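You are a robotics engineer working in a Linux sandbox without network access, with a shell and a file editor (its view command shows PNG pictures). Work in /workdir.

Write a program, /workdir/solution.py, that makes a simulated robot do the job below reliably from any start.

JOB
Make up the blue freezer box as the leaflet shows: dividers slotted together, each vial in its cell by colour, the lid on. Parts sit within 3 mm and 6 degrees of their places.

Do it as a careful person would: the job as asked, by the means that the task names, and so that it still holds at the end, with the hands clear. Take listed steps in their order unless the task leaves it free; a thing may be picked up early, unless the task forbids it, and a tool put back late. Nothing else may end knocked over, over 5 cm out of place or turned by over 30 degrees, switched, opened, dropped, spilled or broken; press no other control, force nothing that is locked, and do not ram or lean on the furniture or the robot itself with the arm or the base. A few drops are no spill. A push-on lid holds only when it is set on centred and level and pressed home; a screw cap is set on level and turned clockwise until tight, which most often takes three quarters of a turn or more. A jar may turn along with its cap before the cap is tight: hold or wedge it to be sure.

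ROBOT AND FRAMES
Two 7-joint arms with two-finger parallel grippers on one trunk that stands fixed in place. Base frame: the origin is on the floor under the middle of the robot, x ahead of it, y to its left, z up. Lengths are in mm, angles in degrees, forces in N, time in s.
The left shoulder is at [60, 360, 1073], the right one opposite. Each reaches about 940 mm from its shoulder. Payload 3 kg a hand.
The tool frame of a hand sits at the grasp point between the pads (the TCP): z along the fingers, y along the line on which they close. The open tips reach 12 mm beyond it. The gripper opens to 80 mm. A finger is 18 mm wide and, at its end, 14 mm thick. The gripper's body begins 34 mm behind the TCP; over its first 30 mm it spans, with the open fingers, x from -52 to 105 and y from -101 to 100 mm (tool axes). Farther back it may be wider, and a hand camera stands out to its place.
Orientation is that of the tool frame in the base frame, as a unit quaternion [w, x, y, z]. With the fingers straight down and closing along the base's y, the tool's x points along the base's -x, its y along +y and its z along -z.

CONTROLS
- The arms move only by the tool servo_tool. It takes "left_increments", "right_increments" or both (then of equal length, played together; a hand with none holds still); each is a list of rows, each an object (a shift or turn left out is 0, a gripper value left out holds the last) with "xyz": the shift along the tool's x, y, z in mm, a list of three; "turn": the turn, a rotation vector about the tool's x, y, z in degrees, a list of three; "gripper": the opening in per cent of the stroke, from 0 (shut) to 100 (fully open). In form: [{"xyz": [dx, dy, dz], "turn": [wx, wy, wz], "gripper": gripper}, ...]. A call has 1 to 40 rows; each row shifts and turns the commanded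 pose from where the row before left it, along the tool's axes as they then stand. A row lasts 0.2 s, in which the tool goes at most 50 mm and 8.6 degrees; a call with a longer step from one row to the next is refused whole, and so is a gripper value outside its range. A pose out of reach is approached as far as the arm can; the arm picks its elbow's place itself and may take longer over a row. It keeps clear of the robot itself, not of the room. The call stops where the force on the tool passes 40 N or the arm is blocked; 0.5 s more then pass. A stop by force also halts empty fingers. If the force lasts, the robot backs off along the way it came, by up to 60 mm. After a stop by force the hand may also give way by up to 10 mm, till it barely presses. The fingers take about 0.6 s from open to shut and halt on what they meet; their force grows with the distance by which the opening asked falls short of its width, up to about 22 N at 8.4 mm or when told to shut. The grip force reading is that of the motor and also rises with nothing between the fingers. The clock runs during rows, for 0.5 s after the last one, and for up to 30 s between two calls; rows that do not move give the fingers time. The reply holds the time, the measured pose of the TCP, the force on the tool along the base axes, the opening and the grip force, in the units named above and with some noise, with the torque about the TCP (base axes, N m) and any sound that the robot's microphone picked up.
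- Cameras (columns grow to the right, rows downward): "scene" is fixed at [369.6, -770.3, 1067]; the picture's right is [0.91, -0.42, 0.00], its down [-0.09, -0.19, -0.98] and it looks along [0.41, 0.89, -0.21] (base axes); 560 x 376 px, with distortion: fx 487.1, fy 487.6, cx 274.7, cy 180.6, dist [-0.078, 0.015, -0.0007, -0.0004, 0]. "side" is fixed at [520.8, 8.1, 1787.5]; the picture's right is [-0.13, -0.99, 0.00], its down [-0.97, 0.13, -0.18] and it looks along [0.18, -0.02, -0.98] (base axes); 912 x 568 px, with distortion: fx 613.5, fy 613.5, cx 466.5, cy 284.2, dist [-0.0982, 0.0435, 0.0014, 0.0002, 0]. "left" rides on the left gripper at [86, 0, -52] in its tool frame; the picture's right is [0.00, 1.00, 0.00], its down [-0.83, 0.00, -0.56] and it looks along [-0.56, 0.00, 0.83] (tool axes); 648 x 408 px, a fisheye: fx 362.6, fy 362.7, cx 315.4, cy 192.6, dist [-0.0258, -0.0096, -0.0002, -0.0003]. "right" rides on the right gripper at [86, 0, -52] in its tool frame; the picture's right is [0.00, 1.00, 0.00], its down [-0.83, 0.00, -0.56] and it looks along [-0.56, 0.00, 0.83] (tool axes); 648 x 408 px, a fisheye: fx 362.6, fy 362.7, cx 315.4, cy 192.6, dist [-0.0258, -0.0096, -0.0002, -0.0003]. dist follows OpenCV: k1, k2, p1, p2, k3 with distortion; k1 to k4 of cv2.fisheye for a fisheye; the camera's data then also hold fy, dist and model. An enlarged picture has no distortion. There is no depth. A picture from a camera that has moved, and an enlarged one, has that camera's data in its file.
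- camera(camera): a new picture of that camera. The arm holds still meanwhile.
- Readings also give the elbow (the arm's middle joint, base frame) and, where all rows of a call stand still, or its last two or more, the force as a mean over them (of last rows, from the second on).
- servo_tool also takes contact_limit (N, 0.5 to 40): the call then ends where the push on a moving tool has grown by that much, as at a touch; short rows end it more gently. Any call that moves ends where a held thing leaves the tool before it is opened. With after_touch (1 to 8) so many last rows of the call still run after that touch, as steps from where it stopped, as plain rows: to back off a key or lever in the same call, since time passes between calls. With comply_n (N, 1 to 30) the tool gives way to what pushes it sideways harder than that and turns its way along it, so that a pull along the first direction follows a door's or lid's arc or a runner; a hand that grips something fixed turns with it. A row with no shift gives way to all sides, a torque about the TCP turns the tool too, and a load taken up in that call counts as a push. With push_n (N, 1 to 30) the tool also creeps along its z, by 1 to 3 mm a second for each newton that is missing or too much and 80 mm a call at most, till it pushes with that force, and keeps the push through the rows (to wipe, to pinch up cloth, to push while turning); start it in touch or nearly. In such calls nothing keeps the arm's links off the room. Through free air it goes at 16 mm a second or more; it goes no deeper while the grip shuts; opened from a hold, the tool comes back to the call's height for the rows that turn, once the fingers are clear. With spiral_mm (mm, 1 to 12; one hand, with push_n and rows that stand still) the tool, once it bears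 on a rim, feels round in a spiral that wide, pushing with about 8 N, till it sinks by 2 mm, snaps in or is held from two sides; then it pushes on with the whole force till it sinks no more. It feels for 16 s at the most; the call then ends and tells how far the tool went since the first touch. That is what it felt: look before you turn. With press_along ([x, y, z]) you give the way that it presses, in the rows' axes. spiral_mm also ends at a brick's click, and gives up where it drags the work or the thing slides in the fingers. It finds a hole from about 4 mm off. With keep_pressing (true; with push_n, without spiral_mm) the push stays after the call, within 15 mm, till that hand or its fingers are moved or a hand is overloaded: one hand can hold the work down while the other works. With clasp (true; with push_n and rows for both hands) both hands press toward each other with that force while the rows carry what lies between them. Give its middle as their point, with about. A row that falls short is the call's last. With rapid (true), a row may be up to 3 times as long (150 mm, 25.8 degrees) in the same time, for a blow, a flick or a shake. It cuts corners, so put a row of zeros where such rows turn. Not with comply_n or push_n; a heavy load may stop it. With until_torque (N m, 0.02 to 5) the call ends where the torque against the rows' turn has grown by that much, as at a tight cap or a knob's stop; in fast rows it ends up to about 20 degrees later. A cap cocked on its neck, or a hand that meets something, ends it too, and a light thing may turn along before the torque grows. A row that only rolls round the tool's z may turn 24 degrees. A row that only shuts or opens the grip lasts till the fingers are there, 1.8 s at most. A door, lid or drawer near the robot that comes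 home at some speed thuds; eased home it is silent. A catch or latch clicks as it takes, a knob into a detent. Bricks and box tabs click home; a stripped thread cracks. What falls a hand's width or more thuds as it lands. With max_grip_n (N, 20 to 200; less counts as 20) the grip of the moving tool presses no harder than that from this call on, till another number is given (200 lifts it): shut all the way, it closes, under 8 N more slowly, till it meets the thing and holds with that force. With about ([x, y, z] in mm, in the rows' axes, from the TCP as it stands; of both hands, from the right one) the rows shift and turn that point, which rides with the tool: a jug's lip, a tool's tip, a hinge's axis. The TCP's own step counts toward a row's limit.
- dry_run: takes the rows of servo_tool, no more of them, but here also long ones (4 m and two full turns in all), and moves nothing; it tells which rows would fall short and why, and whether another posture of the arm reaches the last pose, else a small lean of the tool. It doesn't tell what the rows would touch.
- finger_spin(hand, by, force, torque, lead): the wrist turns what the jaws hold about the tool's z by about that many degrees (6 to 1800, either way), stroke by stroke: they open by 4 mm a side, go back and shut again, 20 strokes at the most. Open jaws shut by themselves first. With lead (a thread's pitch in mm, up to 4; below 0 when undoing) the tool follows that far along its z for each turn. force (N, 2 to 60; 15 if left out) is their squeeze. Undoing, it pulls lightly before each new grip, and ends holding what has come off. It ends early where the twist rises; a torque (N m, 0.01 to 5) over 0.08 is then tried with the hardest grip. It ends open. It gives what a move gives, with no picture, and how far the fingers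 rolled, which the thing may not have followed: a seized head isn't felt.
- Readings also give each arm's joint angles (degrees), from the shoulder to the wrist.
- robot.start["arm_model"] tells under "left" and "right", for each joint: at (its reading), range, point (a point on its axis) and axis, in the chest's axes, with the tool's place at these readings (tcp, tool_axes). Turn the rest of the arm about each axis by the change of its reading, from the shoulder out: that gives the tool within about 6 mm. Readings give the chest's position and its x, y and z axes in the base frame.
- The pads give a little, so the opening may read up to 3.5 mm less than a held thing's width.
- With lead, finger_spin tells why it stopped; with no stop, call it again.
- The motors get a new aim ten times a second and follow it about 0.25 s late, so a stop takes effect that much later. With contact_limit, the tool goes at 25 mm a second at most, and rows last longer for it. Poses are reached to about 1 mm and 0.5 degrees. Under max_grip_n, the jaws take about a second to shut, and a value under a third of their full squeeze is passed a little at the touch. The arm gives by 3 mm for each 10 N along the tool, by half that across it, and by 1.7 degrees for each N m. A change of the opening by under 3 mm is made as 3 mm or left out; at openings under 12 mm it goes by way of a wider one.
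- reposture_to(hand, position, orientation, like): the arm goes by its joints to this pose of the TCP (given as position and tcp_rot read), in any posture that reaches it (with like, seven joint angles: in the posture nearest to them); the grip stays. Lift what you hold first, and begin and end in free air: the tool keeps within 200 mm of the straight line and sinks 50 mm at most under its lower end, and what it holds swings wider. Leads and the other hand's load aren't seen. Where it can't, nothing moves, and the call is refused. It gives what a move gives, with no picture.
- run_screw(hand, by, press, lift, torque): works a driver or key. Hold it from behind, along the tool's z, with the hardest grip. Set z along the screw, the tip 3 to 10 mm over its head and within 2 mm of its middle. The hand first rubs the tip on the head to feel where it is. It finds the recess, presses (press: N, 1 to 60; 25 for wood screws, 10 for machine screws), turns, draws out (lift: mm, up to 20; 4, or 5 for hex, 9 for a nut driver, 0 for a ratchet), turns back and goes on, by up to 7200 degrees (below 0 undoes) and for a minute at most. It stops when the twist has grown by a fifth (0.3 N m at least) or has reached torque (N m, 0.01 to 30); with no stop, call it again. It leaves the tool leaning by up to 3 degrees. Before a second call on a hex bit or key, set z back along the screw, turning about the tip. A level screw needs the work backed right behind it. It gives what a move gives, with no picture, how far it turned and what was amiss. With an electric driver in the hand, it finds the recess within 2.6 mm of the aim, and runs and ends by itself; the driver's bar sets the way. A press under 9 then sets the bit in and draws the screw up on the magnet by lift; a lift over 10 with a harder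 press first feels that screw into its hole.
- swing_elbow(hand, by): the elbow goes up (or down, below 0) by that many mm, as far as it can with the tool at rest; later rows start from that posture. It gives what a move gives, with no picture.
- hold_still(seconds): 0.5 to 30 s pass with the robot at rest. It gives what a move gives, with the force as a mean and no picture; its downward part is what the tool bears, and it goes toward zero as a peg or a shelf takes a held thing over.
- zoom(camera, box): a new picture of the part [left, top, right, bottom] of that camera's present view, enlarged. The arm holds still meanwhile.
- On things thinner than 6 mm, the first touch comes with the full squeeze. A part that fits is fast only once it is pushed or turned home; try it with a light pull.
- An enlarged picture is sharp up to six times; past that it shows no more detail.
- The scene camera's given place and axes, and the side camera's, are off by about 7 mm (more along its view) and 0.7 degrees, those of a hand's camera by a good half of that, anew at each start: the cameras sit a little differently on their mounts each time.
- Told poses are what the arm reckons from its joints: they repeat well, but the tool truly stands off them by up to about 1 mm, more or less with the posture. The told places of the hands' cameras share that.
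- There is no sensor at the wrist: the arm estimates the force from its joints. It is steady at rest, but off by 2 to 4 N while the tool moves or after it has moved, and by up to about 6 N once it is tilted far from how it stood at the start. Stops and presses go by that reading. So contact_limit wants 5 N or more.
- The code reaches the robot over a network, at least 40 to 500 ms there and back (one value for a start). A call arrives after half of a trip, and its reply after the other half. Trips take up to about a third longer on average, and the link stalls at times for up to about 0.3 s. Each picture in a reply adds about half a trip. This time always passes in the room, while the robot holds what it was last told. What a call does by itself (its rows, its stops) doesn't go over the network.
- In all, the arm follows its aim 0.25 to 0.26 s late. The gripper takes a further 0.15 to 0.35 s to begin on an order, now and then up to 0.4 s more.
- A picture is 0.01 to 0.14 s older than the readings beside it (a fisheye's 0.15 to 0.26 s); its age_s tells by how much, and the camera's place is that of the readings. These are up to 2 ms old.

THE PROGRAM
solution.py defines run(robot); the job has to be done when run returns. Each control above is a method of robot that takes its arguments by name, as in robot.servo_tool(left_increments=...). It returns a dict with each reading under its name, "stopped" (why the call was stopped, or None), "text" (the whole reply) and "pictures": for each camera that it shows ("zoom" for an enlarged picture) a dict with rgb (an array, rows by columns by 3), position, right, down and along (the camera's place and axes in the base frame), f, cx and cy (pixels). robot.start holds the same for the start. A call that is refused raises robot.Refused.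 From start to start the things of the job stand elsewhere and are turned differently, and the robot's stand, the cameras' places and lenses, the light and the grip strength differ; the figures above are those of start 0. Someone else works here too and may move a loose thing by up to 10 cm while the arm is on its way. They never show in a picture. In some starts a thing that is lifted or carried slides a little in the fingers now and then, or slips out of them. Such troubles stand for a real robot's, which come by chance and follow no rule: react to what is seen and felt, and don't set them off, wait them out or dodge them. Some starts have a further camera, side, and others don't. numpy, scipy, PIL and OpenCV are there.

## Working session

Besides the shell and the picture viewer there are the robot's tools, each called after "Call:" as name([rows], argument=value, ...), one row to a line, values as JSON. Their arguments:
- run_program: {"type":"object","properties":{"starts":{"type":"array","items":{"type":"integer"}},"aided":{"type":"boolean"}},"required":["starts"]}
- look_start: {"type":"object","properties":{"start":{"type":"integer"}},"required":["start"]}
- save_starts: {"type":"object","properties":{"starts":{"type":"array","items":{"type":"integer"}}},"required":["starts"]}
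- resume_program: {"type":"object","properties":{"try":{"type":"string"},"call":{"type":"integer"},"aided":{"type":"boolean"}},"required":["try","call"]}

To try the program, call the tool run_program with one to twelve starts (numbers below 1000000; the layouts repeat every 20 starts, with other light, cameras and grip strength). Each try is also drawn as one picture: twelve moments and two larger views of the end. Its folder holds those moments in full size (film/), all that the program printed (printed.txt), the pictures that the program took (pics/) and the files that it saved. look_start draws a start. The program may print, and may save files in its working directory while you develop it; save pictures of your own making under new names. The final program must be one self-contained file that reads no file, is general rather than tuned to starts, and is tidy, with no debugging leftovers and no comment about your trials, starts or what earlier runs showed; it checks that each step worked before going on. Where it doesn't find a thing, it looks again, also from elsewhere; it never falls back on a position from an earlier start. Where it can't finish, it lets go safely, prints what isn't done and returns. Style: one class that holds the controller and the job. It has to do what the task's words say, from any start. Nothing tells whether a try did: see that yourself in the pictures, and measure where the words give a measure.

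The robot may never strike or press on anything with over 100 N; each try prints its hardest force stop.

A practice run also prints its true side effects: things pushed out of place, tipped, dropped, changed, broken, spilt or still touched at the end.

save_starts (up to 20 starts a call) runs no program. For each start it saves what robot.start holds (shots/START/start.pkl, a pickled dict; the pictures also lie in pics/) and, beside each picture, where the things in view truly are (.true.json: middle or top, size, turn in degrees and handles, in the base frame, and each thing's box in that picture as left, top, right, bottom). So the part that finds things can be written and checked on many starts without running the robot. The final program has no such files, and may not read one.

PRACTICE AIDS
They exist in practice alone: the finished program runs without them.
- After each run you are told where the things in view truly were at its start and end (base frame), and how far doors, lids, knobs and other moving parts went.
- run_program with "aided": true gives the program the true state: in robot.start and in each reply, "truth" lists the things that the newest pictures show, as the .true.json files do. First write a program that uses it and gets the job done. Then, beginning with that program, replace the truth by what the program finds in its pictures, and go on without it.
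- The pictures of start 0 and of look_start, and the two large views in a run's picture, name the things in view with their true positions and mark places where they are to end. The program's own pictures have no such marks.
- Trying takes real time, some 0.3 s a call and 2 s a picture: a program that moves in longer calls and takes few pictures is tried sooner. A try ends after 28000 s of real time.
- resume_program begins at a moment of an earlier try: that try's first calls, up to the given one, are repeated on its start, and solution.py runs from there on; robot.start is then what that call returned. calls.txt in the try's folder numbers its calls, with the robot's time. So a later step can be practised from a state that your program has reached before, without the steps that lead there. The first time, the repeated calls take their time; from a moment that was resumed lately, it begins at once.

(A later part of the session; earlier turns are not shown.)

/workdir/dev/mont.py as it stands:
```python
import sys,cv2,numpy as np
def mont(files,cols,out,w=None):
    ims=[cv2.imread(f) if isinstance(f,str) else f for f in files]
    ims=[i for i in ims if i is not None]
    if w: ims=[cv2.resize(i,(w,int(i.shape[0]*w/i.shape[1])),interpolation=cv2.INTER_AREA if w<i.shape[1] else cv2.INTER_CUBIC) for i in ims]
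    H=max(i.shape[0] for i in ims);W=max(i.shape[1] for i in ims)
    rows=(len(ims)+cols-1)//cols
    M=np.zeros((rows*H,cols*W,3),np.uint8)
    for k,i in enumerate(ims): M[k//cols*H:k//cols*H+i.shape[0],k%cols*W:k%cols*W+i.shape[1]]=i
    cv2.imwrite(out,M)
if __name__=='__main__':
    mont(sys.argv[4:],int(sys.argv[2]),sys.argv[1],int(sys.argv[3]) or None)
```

View /workdir/dev/m1.png

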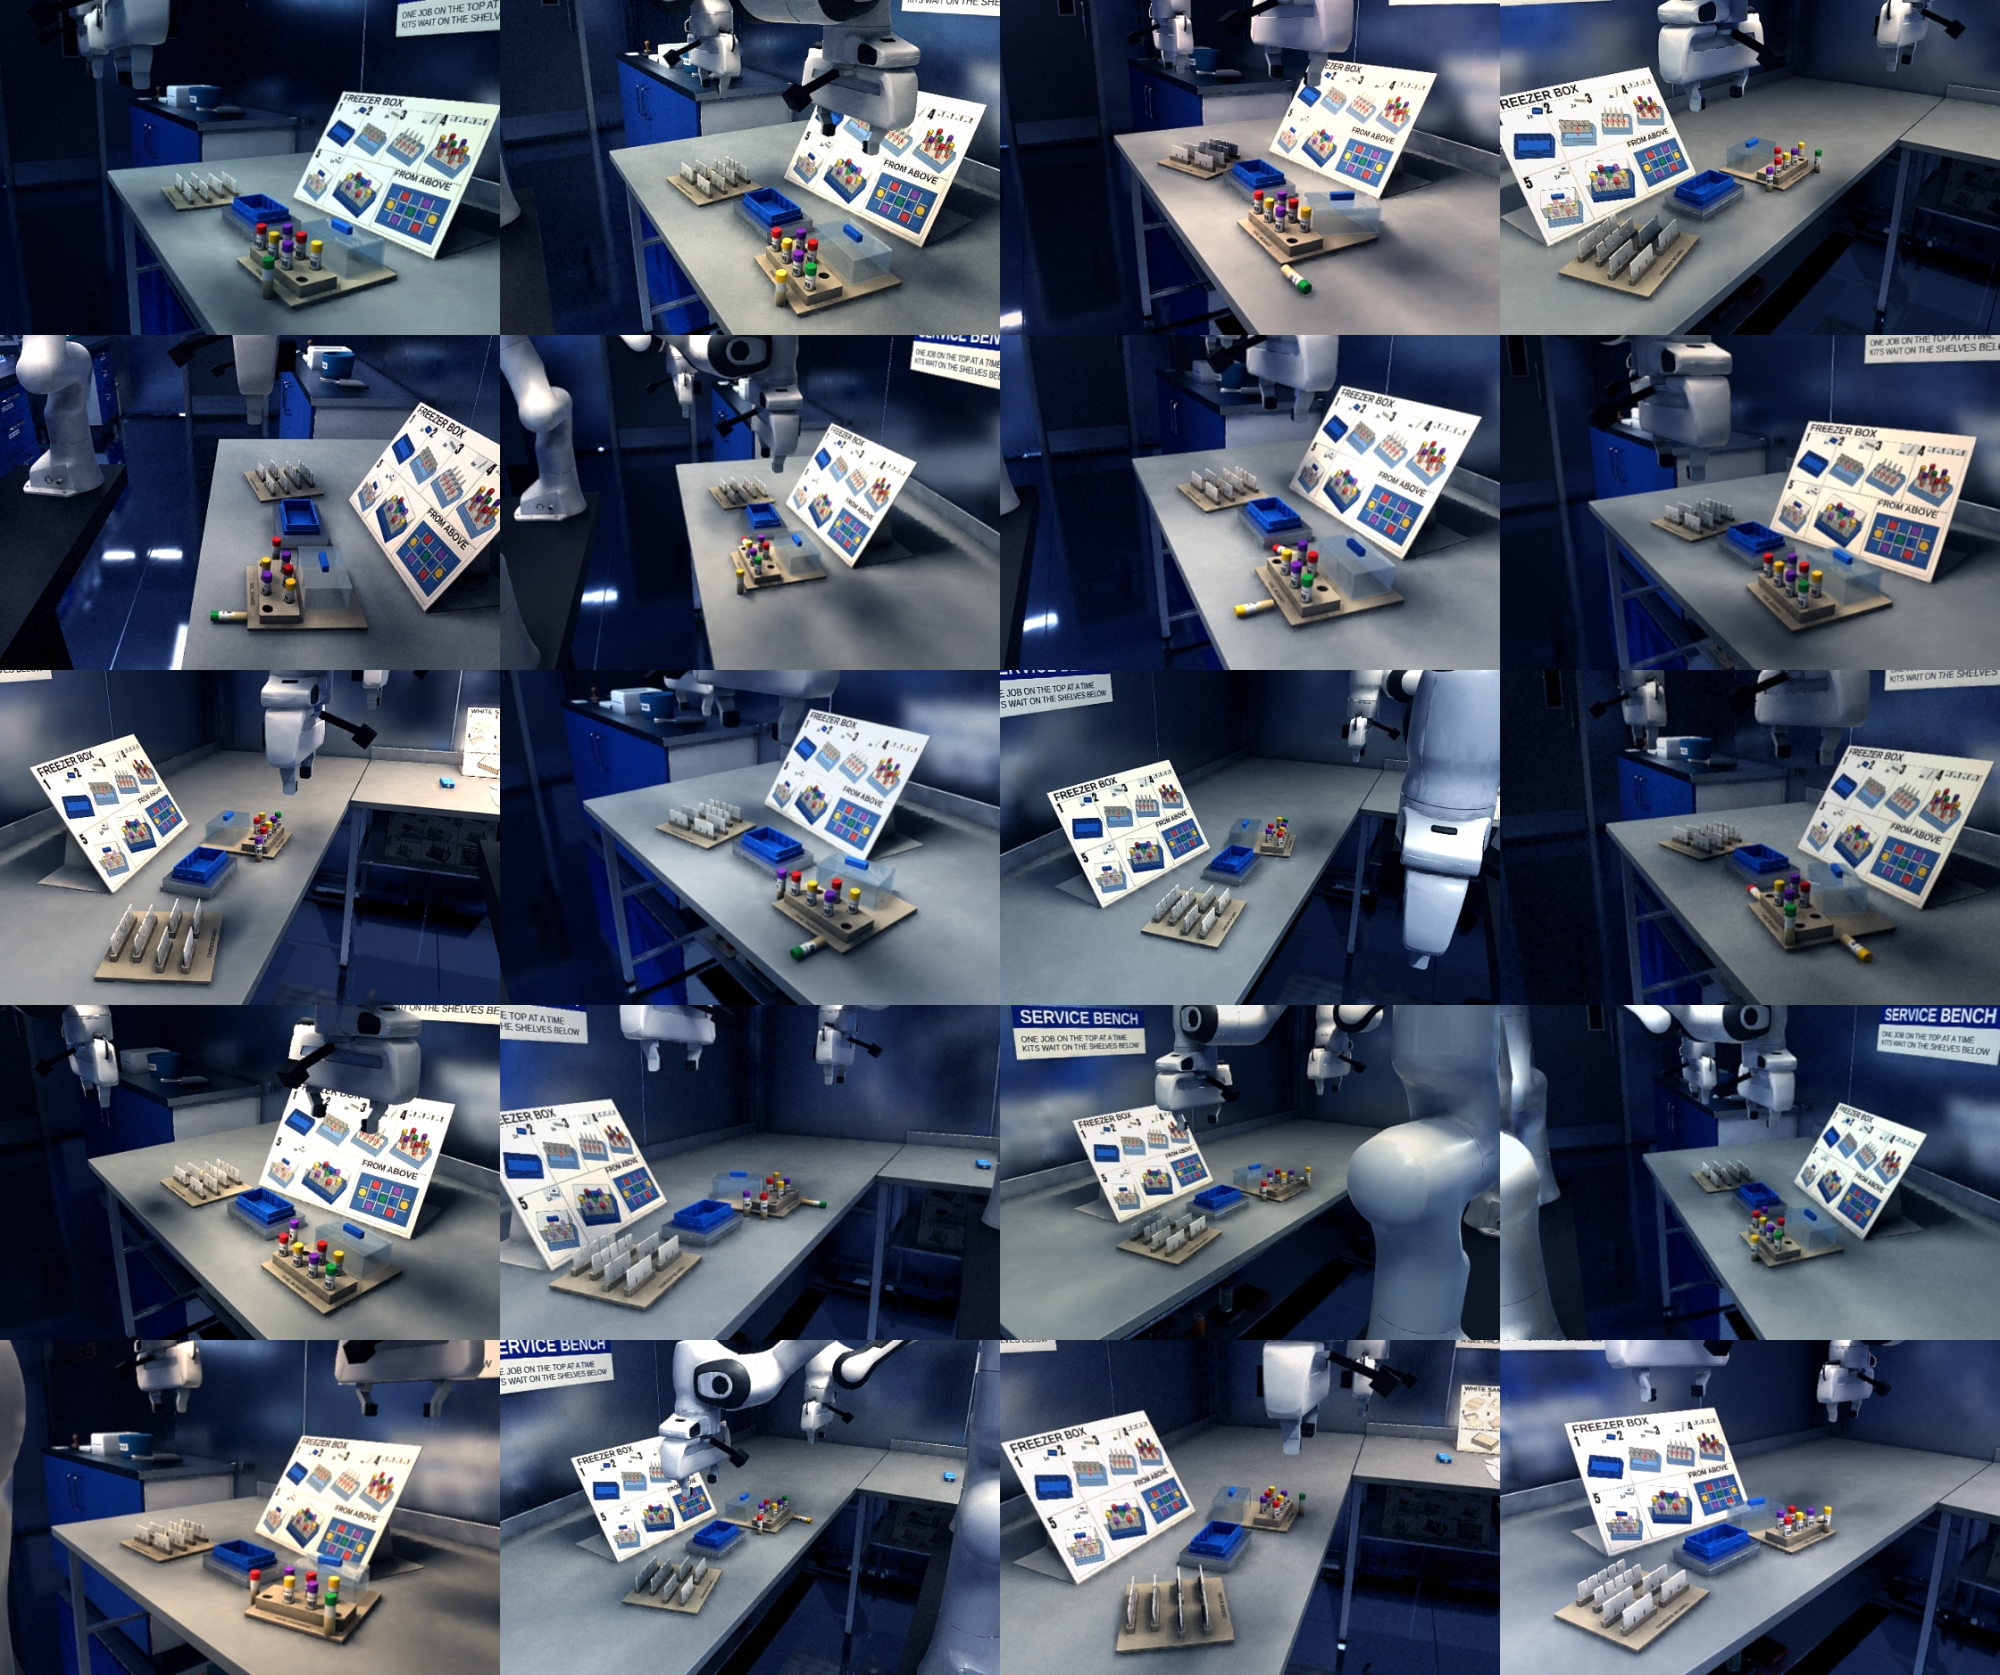

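View /workdir/dev/m3.png

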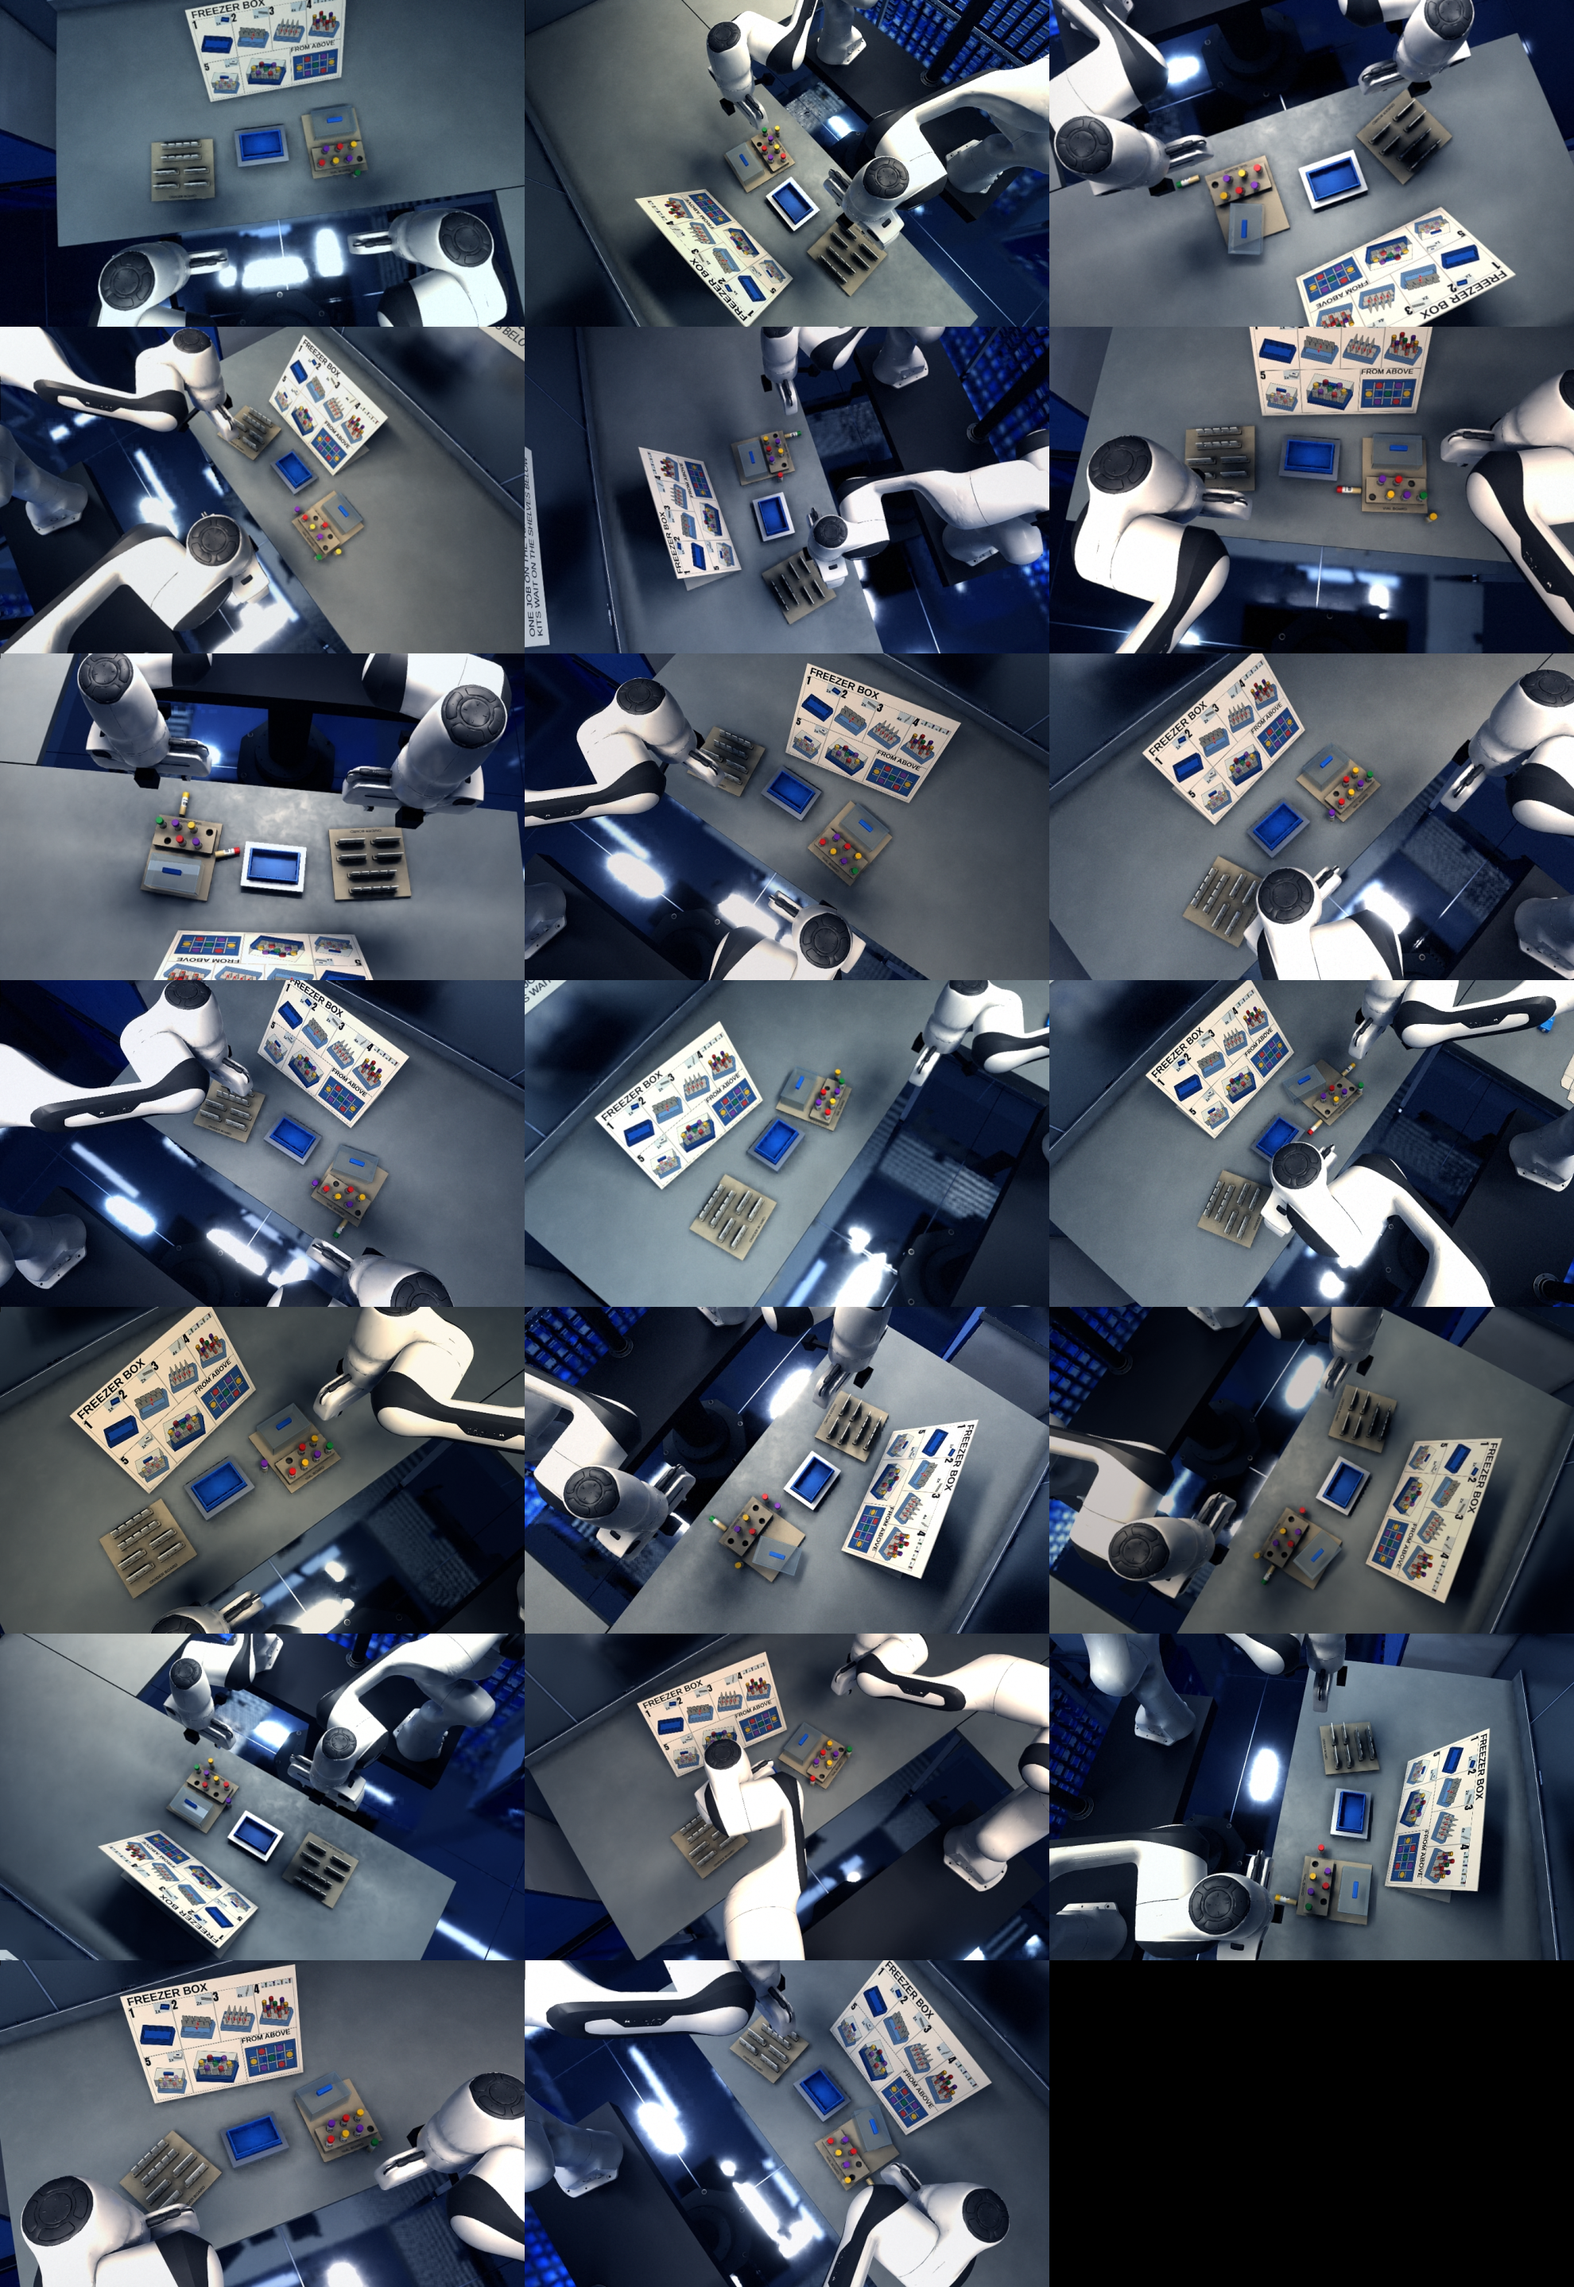

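```bash
cd /workdir; cat > dev/summ2.py <<'E'
import json,glob,pickle,os
for s in range(20):
    d=pickle.load(open(f'shots/{s}/start.pkl','rb'))
    T={}
    for f in glob.glob(f'shots/{s}/pics/*.true.json'):
        for t in json.load(open(f))['things']:
            T[(t['name'],tuple(t['centre']))]=t
    o=[]
    for k in sorted(T):
        t=T[k]
        if 'divider' in t['name'] and 'board' not in t['name'] and t['foot_top_z']==[750,790] and t['tilt']==0: continue
        if 'vial' in t['name'] and 'board' not in t['name'] and t['foot_top_z']==[750,812]: continue
        o.append(f"{t['name']} {[int(x) for x in t['centre']]} y{t['yaw']:.0f}"+(f" t{t['tilt']}" if t['tilt'] else ''))
    print(s,'side' in d['pictures'],len(T),'; '.join(o))
E
python3 dev/summ2.py
```

```text
0 True 16 box lid [807, -219, 783] y-88; divider board [730, 243, 751] y-94; green vial [648, -262, 771] y117; vial board [755, -221, 755] y-88
1 True 16 box lid [658, -158, 783] y-95; divider board [584, 285, 751] y-85; vial board [607, -154, 755] y-95; yellow vial [494, -188, 771] y150
2 True 16 box lid [763, -147, 783] y-21; divider board [672, 319, 751] y-66; green vial [597, -259, 748] y-3 t89; vial board [698, -130, 755] y-90
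3 True 16 box lid [850, -280, 783] y-90; divider board [784, 195, 751] y-74; freezer box [818, -50, 775] y-90; green vial [689, -350, 771] y121; purple vial [730, -180, 771] y-129; yellow vial [752, -374, 771] y96
4 True 16 box lid [685, -114, 783] y-90; divider board [649, 345, 751] y-76; freezer box [668, 100, 775] y-90; green vial [517, -186, 748] y89 t89; red vial [607, -28, 771] y126
5 True 16 box lid [700, -121, 783] y-87; divider board [649, 340, 751] y-82; red vial [596, -8, 748] y3 t89; vial board [648, -124, 755] y-87; yellow vial [538, -216, 771] y107
6 True 16 box lid [715, -234, 783] y-93; divider board [629, 236, 751] y-82; red vial [643, -119, 753] y31 t99; vial board [663, -232, 755] y-93; yellow vial [524, -251, 748] y90 t89
7 True 16 box lid [799, -288, 783] y-98; divider board [743, 183, 751] y-80; freezer box [768, -50, 775] y-90
8 True 16 box lid [800, -280, 783] y-90; divider board [719, 190, 751] y-72; freezer box [768, -50, 775] y-90; purple vial [681, -180, 771] y-127
9 True 16 box lid [750, -255, 783] y-76; divider board [690, 180, 751] y-77; freezer box [718, -50, 775] y-90; green vial [567, -323, 748] y-14 t89; purple vial [630, -184, 771] y-137
10 True 15 box lid [867, -42, 783] y-79; vial board [816, -53, 755] y-79; yellow vial [794, -152, 771] y170
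11 True 16 box lid [811, -104, 783] y67; freezer box [768, 100, 775] y-90; red vial [699, -9, 748] y174 t89; vial board [748, -138, 755] y-98; yellow vial [731, -253, 748] y172 t89
12 True 16 box lid [800, -80, 783] y-90; divider board [748, 385, 751] y-90; purple vial [744, 23, 771] y-131; vial board [748, -80, 755] y-90
13 True 16 box lid [716, -242, 783] y-161; divider board [667, 229, 751] y-82; green vial [516, -273, 748] y-91 t89; purple vial [633, -129, 771] y-114; red vial [588, -129, 771] y-111; vial board [648, -230, 755] y-90; yellow vial [644, -328, 771] y108
14 True 16 box lid [750, -219, 783] y75; divider board [670, 230, 751] y-80; green vial [653, -346, 748] y174 t89; red vial [648, -129, 771] y-141; vial board [695, -230, 755] y-92
15 True 16 box lid [700, -180, 783] y-90; freezer box [668, 50, 775] y-90; purple vial [622, -85, 771] y-76; vial board [648, -180, 755] y-90; yellow vial [535, -217, 771] y-76
16 True 16 box lid [661, -143, 783] y-72; freezer box [618, 50, 775] y-90; red vial [534, -87, 771] y112; vial board [611, -160, 755] y-72
17 True 16 box lid [750, -130, 783] y-90; divider board [687, 339, 751] y-76; red vial [643, -26, 771] y166; vial board [698, -130, 755] y-90; yellow vial [564, -179, 748] y-101 t89
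18 True 16 box lid [861, -162, 783] y-81; divider board [803, 281, 751] y-62; green vial [688, -222, 771] y8; vial board [798, -180, 755] y-90
19 True 16 box lid [763, -78, 783] y-111; divider board [685, 330, 751] y-77; green vial [666, -219, 748] y-4 t89; vial board [699, -100, 755] y-94
```

```bash
cd /workdir; cat > dev/base.py <<'E'
import numpy as np, cv2, pickle, math
from scipy.spatial.transform import Rotation as Rot
def quatR(q): return Rot.from_quat([q[1],q[2],q[3],q[0]]).as_matrix()
def down(yaw=0.,pitch=0.):
    return Rot.from_euler('z',yaw,degrees=True).as_matrix()@Rot.from_euler('y',-pitch,degrees=True).as_matrix()@np.diag([-1.,1,-1])
class X:
    def __init__(s,robot):
        s.r=robot; s.last=robot.start; s.n=0
    def pose(s,h): return np.array(s.last[h+'_position'],float),quatR(s.last[h+'_tcp_rot'])
    def go(s,h,p,R=None,grip=None,step=40,**kw):
        p0,R0=s.pose(h); p=np.array(p,float)
        if R is None: R=R0
        rv=Rot.from_matrix(R0.T@R).as_rotvec(degrees=True)
        n=max(1,int(math.ceil(max(np.linalg.norm(p-p0)/step,np.linalg.norm(rv)/8))))
        rows=[];Rc=R0
        for i in range(n):
            row={'xyz':list(map(float,Rc.T@(p-p0)/n)),'turn':list(map(float,rv/n))}
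            if grip is not None: row['gripper']=grip
            rows.append(row); Rc=Rc@Rot.from_rotvec(rv/n,degrees=True).as_matrix()
        s.last=s.r.servo_tool(**{h+'_increments':rows},**kw)
        return s.last
    def save(s,r,name):
        pickle.dump({k:v for k,v in r.items()},open(name+'.pkl','wb'))
    def cam(s,c,name):
        r=s.r.camera(camera=c); s.save(r,name); return r['pictures'][c]
    def zoom(s,c,box,name):
        r=s.r.zoom(camera=c,box=[int(b) for b in box]); s.save(r,name); return r['pictures']['zoom']
E
cat dev/base.py > solution.py; cat >> solution.py <<'E'
def run(robot):
    x=X(robot)
    print(robot.start.get('truth'))
    p=x.zoom('side',[315,0,615,190],'z0')
    print({k:(v if k!='rgb' else v.shape) for k,v in p.items()})
    x.zoom('side',[400,200,510,300],'z1')
    r=x.go('left',[700,240,900],down(0))
    print(r['text']); print(list(r['pictures']), r.keys())
    x.cam('left','c1')
    p=x.zoom('left',[215,100,415,300],'z2')
    print({k:(v if k!='rgb' else v.shape) for k,v in p.items()})
    r=x.go('left',[550,300,1000],down(0))
    r=x.go('right',[750,0,880],down(0))
    print(r['text'])
    x.cam('right','c2')
    p=x.zoom('right',[200,70,430,260],'z3')
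    r=x.go('right',[760,-220,900],down(0))
    x.cam('right','c3')
    p=x.zoom('right',[200,70,430,260],'z4')
    r=x.go('right',[720,0,950],down(0,35))
    print(r['text'])
    x.cam('right','c4')
E
```

```text
(no output)
```

Call:
run_program(starts=[0], aided=true)

```text
start 0: the program ran to its end; ended at 12 s after 14 calls; force stops 0; side effects: none; picture: runs/002_start0/film.png
truly, at the start (base frame, mm): long divider middle [762.0, 241.0, 770.0], turned -94.0 degrees; long divider middle [800.0, 239.0, 770.0], turned -94.0 degrees; short divider middle [683.0, 292.0, 770.0], turned -94.0 degrees; short divider middle [677.0, 202.0, 770.0], turned -94.0 degrees; short divider middle [723.0, 289.0, 770.0], turned -94.0 degrees; short divider middle [717.0, 199.0, 770.0], turned -94.0 degrees; red vial middle [687.0, -163.0, 781.0], turned -88.0 degrees; yellow vial middle [689.0, -203.0, 781.0], turned -88.0 degrees; purple vial middle [690.0, -243.0, 781.0], turned -88.0 degrees; green vial middle [648.0, -262.0, 771.0], turned 117.0 degrees; purple vial middle [726.0, -182.0, 781.0], turned -88.0 degrees; red vial middle [727.0, -222.0, 781.0], turned -88.0 degrees; yellow vial middle [729.0, -262.0, 781.0], turned -88.0 degrees; box lid middle [807.0, -219.0, 783.0], turned -88.0 degrees; divider board middle [730.0, 243.0, 751.0], turned -94.0 degrees; vial board middle [755.0, -221.0, 755.0], turned -88.0 degrees
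truly, at the end (base frame, mm): long divider middle [762.0, 241.0, 770.0], turned -94.0 degrees; long divider middle [800.0, 239.0, 770.0], turned -94.0 degrees; short divider middle [683.0, 292.0, 770.0], turned -94.0 degrees; short divider middle [677.0, 202.0, 770.0], turned -94.0 degrees; short divider middle [723.0, 289.0, 770.0], turned -94.0 degrees; short divider middle [717.0, 199.0, 770.0], turned -94.0 degrees; red vial middle [687.0, -163.0, 781.0], turned -88.0 degrees; yellow vial middle [689.0, -203.0, 781.0], turned -88.0 degrees; purple vial middle [690.0, -243.0, 781.0], turned -88.0 degrees; green vial middle [648.0, -262.0, 771.0], turned 117.0 degrees; purple vial middle [726.0, -182.0, 781.0], turned -88.0 degrees; red vial middle [727.0, -222.0, 781.0], turned -88.0 degrees; yellow vial middle [729.0, -262.0, 781.0], turned -88.0 degrees; box lid middle [807.0, -219.0, 783.0], turned -88.0 degrees; freezer box middle [768.0, 0.0, 775.0], turned -90.0 degrees; chill block middle [768.0, 0.0, 754.0], turned -90.0 degrees
ight_joint angles: [7.9, -19.1, 8.3, 141.4, 3.2, 57.5, 14.0]
right_elbow: [32.0, -351.8, 1397.9]
left joints allow a turn about the tool's z of: [250.0, -140.0]
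chest position: [-0.3, -0.0, 1073.0]
chest axes: [[1.0, 0.0, 0.0002], [0.0, 1.0, 0.0001], [-0.0002, -0.0001, 1.0]]
[] dict_keys(['stopped', 'text', 'time', 'left_position', 'left_tcp_rot', 'left_wrist_force', 'left_torque', 'left_grip_width', 'left_gripper_force', 'left_joint angles', 'left_elbow', 'right_position', 'right_tcp_rot', 'right_wrist_force', 'right_torque', 'right_grip_width', 'right_gripper_force', 'right_joint angles', 'right_elbow', "left joints allow a turn about the tool's z of", 'chest position', 'chest axes', 'truth', 'pictures'])
{'position': array([613.9, 239.5, 951.1]), 'right': array([-0.   ,  1.   , -0.001]), 'down': array([8.27e-01, 6.00e-04, 5.62e-01]), 'along': array([ 0.562 , -0.0009, -0.827 ]), 'f': 1104.6, 'cx': 325.1, 'cy': 298.7, 'age_s': 0.189, 'rgb': (648, 648, 3)}
time: 7.8
left_position: [550.1, 299.5, 1000.2]
left_tcp_rot: [0.001, 0.0, 1.0, 0.0]
left_wrist_force: [0.9, 1.1, 0.0]
left_torque: [-0.23, 0.11, -0.06]
left_grip_width: 79.9
left_gripper_force: 0.1
left_joint angles: [4.4, -3.9, 2.7, 134.5, 0.2, 49.4, 6.9]
left_elbow: [120.1, 352.2, 1394.1]
right_position: [750.1, -0.3, 880.5]
right_tcp_rot: [-0.001, 0.0, 1.0, 0.0]
right_wrist_force: [0.1, 0.1, 0.1]
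right_torque: [-0.01, 0.01, 0.13]
right_grip_width: 79.9
right_gripper_force: 0.1
right_joint angles: [21.6, 56.9, 10.2, 59.0, -9.4, 64.9, 31.3]
right_elbow: [342.0, -232.9, 1178.0]
right joints allow a turn about the tool's z of: [100.0, -250.0]
chest position: [-0.3, 0.1, 1073.0]
chest axes: [[1.0, 0.0, 0.0002], [0.0, 1.0, 0.0], [-0.0002, 0.0, 1.0]]
time: 12.0
left_position: [550.3, 299.8, 1000.0]
left_tcp_rot: [0.0, 0.0, 1.0, 0.0]
left_wrist_force: [0.6, 1.8, 0.7]
left_torque: [-0.35, 0.06, 0.07]
left_grip_width: 79.9
left_gripper_force: 0.0
left_joint angles: [4.4, -4.0, 2.6, 134.5, 0.2, 49.4, 6.8]
left_elbow: [120.1, 352.2, 1394.1]
right_position: [721.2, -0.2, 949.3]
right_tcp_rot: [0.301, 0.001, 0.954, -0.001]
right_wrist_force: [0.3, -1.6, -0.4]
right_torque: [0.16, 0.0, 0.02]
right_grip_width: 79.9
right_gripper_force: 0.1
right_joint angles: [37.9, 33.6, -10.5, 99.3, -34.7, 20.3, 60.7]
right_elbow: [261.2, -223.0, 1291.0]
right joints allow a turn about the tool's z of: [120.0, -280.0]
chest position: [0.0, -0.1, 1073.0]
chest axes: [[1.0, 0.0, -0.0001], [0.0, 1.0, 0.0002], [0.0001, -0.0002, 1.0]]
```

```bash
cd /workdir; ls -R runs/002_start0; cat runs/002_start0/calls.txt; head -c 1500 runs/002_start0/printed.txt; cat runs/002_start0/pics/*zoom*.json
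```

```text
runs/002_start0:
c1.pkl
c2.pkl
c3.pkl
c4.pkl
calls.txt
film
film.png
pics
printed.txt
solution.py
z0.pkl
z1.pkl
z2.pkl
z3.pkl
z4.pkl

runs/002_start0/film:
00_0s.png
01_0s.png
02_0s.png
03_8s.png
04_8s.png
05_8s.png
06_8s.png
07_8s.png
08_8s.png
09_12s.png
10_12s.png
11_12s.png

runs/002_start0/pics:
000_left.json
000_left.png
000_right.json
000_right.png
000_scene.json
000_scene.png
000_side.json
000_side.png
001_zoom.json
001_zoom.png
002_zoom.json
002_zoom.png
004_left.json
004_left.png
005_zoom.json
005_zoom.png
009_right.json
009_right.png
010_zoom.json
010_zoom.png
012_right.json
012_right.png
013_zoom.json
013_zoom.png
015_right.json
015_right.png
1 0.1 s zoom
2 0.3 s zoom
3 2.3 s servo_tool
4 2.4 s camera
5 2.6 s zoom
6 5.0 s servo_tool
7 7.8 s servo_tool
8 7.9 s camera
9 8.0 s zoom
10 9.9 s servo_tool
11 10.0 s camera
12 10.1 s zoom
13 12.0 s servo_tool
14 12.1 s camera
[{'name': 'long divider', 'centre': [762.0, 241.0, 770.0], 'size': [109.0, 2.0, 40.0], 'yaw': -94.0, 'tilt': 0, 'foot_top_z': [750.0, 790.0]}, {'name': 'long divider', 'centre': [800.0, 239.0, 770.0], 'size': [109.0, 2.0, 40.0], 'yaw': -94.0, 'tilt': 0, 'foot_top_z': [750.0, 790.0]}, {'name': 'short divider', 'centre': [683.0, 292.0, 770.0], 'size': [64.0, 2.0, 40.0], 'yaw': -94.0, 'tilt': 0, 'foot_top_z': [750.0, 790.0]}, {'name': 'short divider', 'centre': [677.0, 202.0, 770.0], 'size': [64.0, 2.0, 40.0], 'yaw': -94.0, 'tilt': 0, 'foot_top_z': [750.0, 790.0]}, {'name': 'short divider', 'centre': [723.0, 289.0, 770.0], 'size': [64.0, 2.0, 40.0], 'yaw': -94.0, 'tilt': 0, 'foot_top_z': [750.0, 790.0]}, {'name': 'short divider', 'centre': [717.0, 199.0, 770.0], 'size': [64.0, 2.0, 40.0], 'yaw': -94.0, 'tilt': 0, 'foot_top_z': [750.0, 790.0]}, {'name': 'red vial', 'centre': [687.0, -163.0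, 781.0], 'size': [17.0, 17.0, 62.0], 'yaw': -88.0, 'tilt': 0, 'foot_top_z': [750.0, 812.0]}, {'name': 'yellow vial', 'centre': [689.0, -203.0, 781.0], 'size': [17.0, 17.0, 62.0], 'yaw': -88.0, 'tilt': 0, 'foot_top_z': [750.0, 812.0]}, {'name': 'purple vial', 'centre': [690.0, -243.0, 781.0], 'size': [17.0, 17.0, 62.0], 'yaw': -88.0, 'tilt': 0, 'foot_top_z': [750.0, 812.0]}, {'name': 'green vial', 'centre': [648.0, -262.0, 771.0], 'size': [17.0, 17.0, 62.0], 'yaw': 117.0, 'tilt': 0, 'foot_top_z': [740.0, 802.0]}, {'name': 'purple vial', 'centre': [726.0, -182.0, 781.0], 'size': [17.0, 17.0, 62.0{"position": [520.8, 8.1, 1787.5], "right": [-0.1286, -0.9917, 0.0], "down": [-0.975, 0.1265, -0.1824], "along": [0.1809, -0.0235, -0.9832], "f": 1774.2, "cx": 460.6, "cy": 844.7, "age_s": 0.112}{"position": [520.8, 8.1, 1787.5], "right": [-0.1286, -0.9917, 0.0], "down": [-0.975, 0.1265, -0.1824], "along": [0.1809, -0.0235, -0.9832], "f": 3493.1, "cx": 521.6, "cy": 481.3, "age_s": 0.106}{"position": [613.9, 239.5, 951.1], "right": [-0.0, 1.0, -0.001], "down": [0.827, 0.0006, 0.562], "along": [0.562, -0.0009, -0.827], "f": 1104.6, "cx": 325.1, "cy": 298.7, "age_s": 0.189}{"position": [662.9, -0.3, 933.0], "right": [-0.0005, 1.0, -0.001], "down": [0.8271, 0.001, 0.562], "along": [0.562, -0.0006, -0.8271], "f": 940.6, "cx": 325.1, "cy": 404.5, "age_s": 0.186}{"position": [672.7, -220.7, 953.0], "right": [0.0001, 1.0, -0.0001], "down": [0.8267, -0.0, 0.5626], "along": [0.5626, -0.0002, -0.8267], "f": 940.6, "cx": 325.1, "cy": 404.5, "age_s": 0.203}
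```

```bash
cd /workdir/runs/002_start0/pics; python3 ../../../dev/mont.py ../../../dev/m1.png 2 0 001_zoom.png 002_zoom.png;  python3 ../../../dev/mont.py ../../../dev/m2.png 3 0 005_zoom.png 010_zoom.png 013_zoom.png 004_left.png 009_right.png 012_right.png
```

```text
(no output)
```

View /workdir/dev/m1.png

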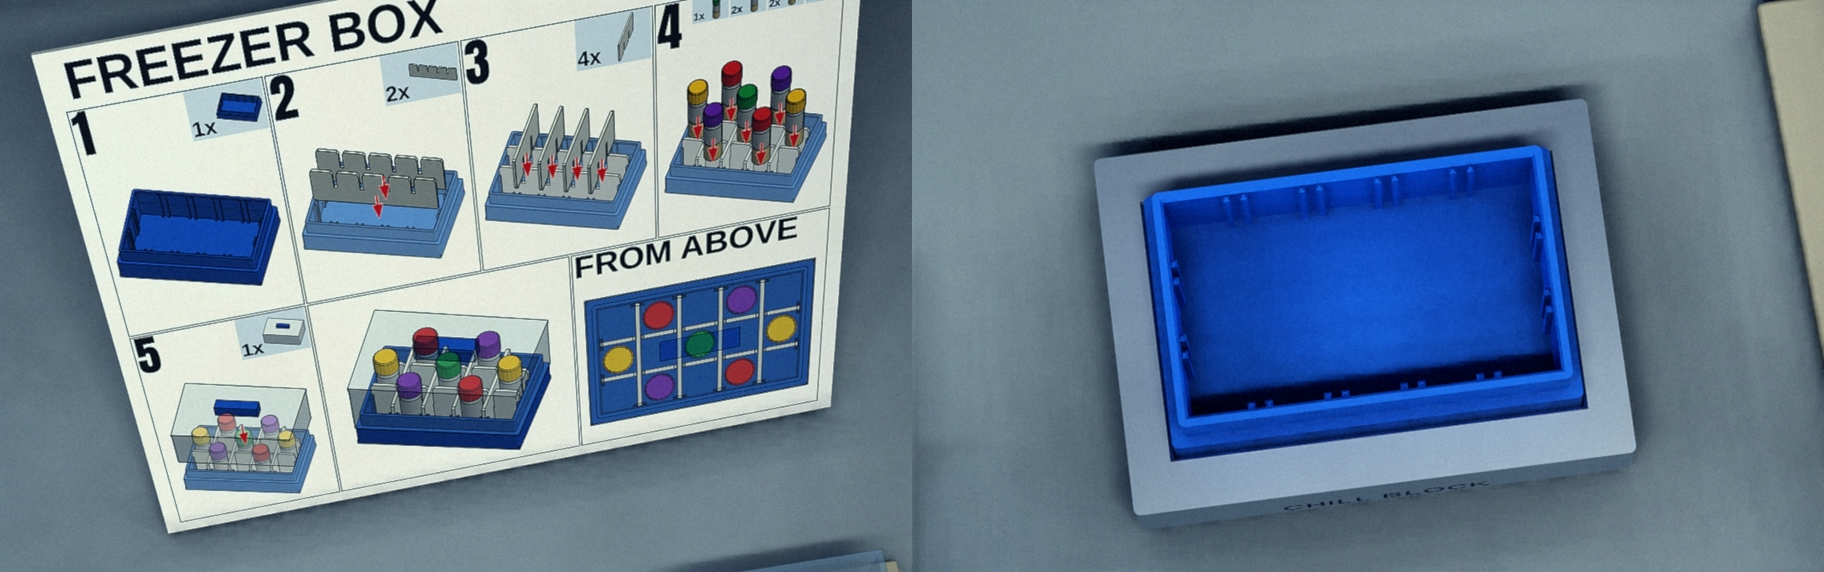

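View /workdir/dev/m2.png

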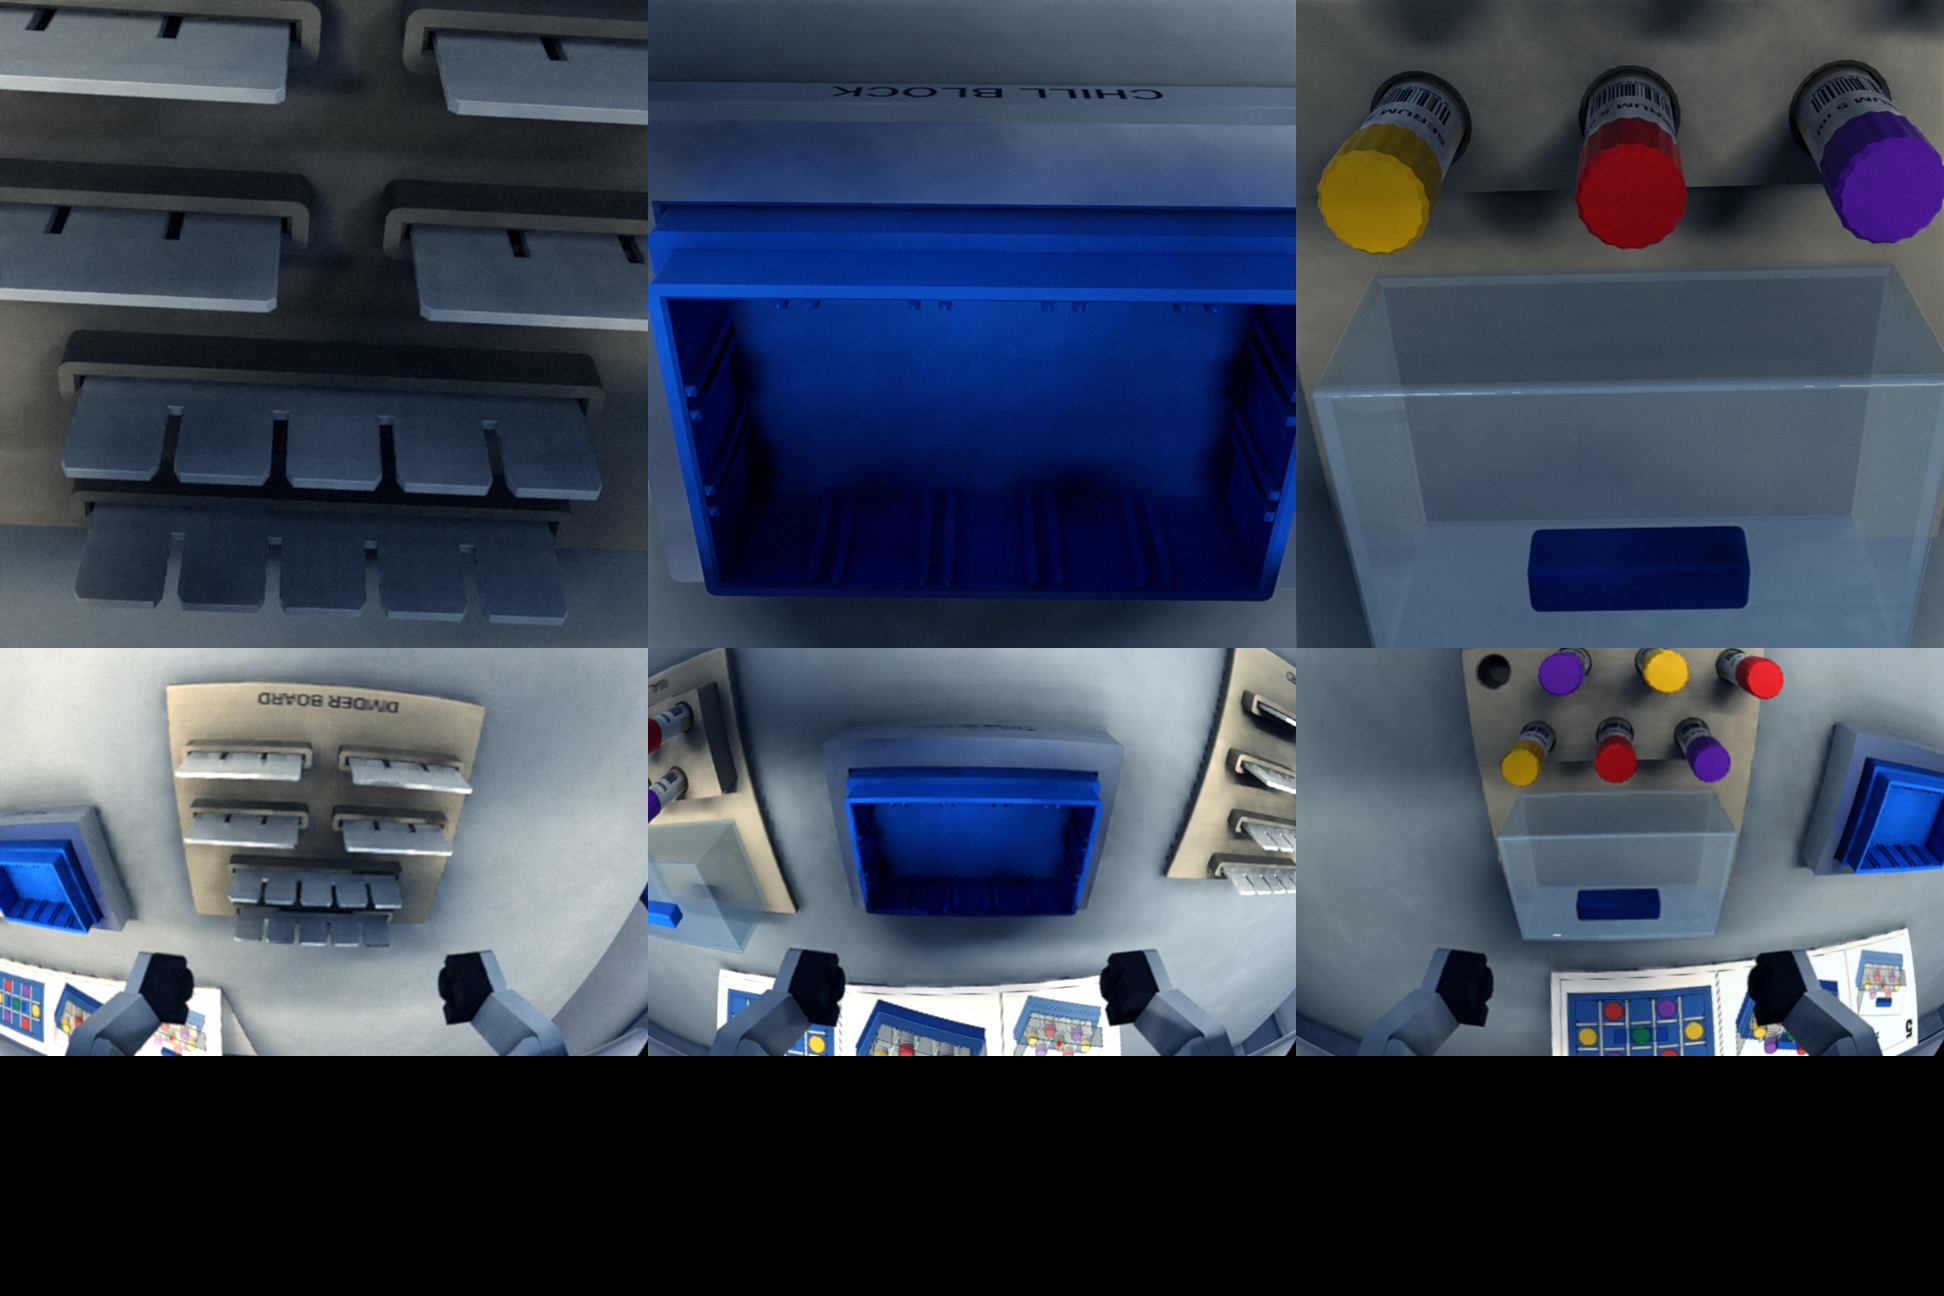

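```bash
cd /workdir; cat >> dev/base.py <<'E'
    def campose(s,h):
        p,R=s.pose(h); return p+R@CAM_P, R@CAM_R
    def look(s,h,target,dist,yaw,elev):
        "camera at dist from target, looking toward azimuth yaw, elev degrees off the vertical"
        R=down(yaw,elev-34.2)
        c=np.array(target)-R@CAM_R[:,2]*dist
        p=c-R@CAM_P
        s.go(h,p,R)
        s.last=s.r.hold_still(seconds=0.5)
        print('look',p.round(),'err',(s.pose(h)[0]-p).round(1),s.last['stopped'])
    def zoom_at(s,h,pt,half,name):
        c,Rc=s.campose(h); k=s.r.start['pictures'][h]
        v=Rc.T@(np.array(pt)-c); r=np.hypot(v[0],v[1]); th=np.arctan2(r,v[2])
        u=k['cx']+k['f']*th*v[0]/max(r,1e-9); w=k['cy']+k['f']*th*v[1]/max(r,1e-9)
        a=k['f']*np.arctan(half/np.linalg.norm(v))
        H,W=k['rgb'].shape[:2]
        return s.zoom(h,[max(0,u-a),max(0,w-a),min(W,u+a),min(H,w+a)],name)
CAM_P=np.array([86.,0,-52]); CAM_R=np.array([[0,1,0],[-0.827,0,-0.5623],[-0.5623,0,0.827]]).T
E
cat dev/base.py > solution.py; cat >> solution.py <<'E'
def run(robot):
    x=X(robot)
    B=np.array([618,50,785.])
    x.go('right',[500,-400,1050],down(0))
    k=0
    for yaw,el,d in [(0,34,220),(0,10,260),(-45,34,220),(-90,34,220),(-90,5,260),(-135,34,220),(-180,34,230),(-180,0,260),(-90,50,260),(0,50,260),(45,34,220),(90,34,220)]:
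        x.look('left',B,d,yaw,el)
        x.zoom_at('left',B,85,f'box{k}'); k+=1
    x.go('left',[520,300,1000],down(0))
    D=[t for t in robot.start['truth'] if 'divider' in t['name']]
    print(D)
    x.go('left',[600,300,1100],down(-60,30))
    x.go('right',[500,-150,950],down(0))
    r=x.go('right',[618,-70,800],down(0),grip=0)
    x.go('right',[618,-45,757],down(0))
    r=x.go('right',[618,-10,757],down(0),contact_limit=15,step=5)
    print(r['text'])
    r=x.go('right',[618,-45,757],down(0))
    r=x.go('right',[618,-45,900],down(0))
    x.cam('scene','sc')
E
```

```text
(no output)
```

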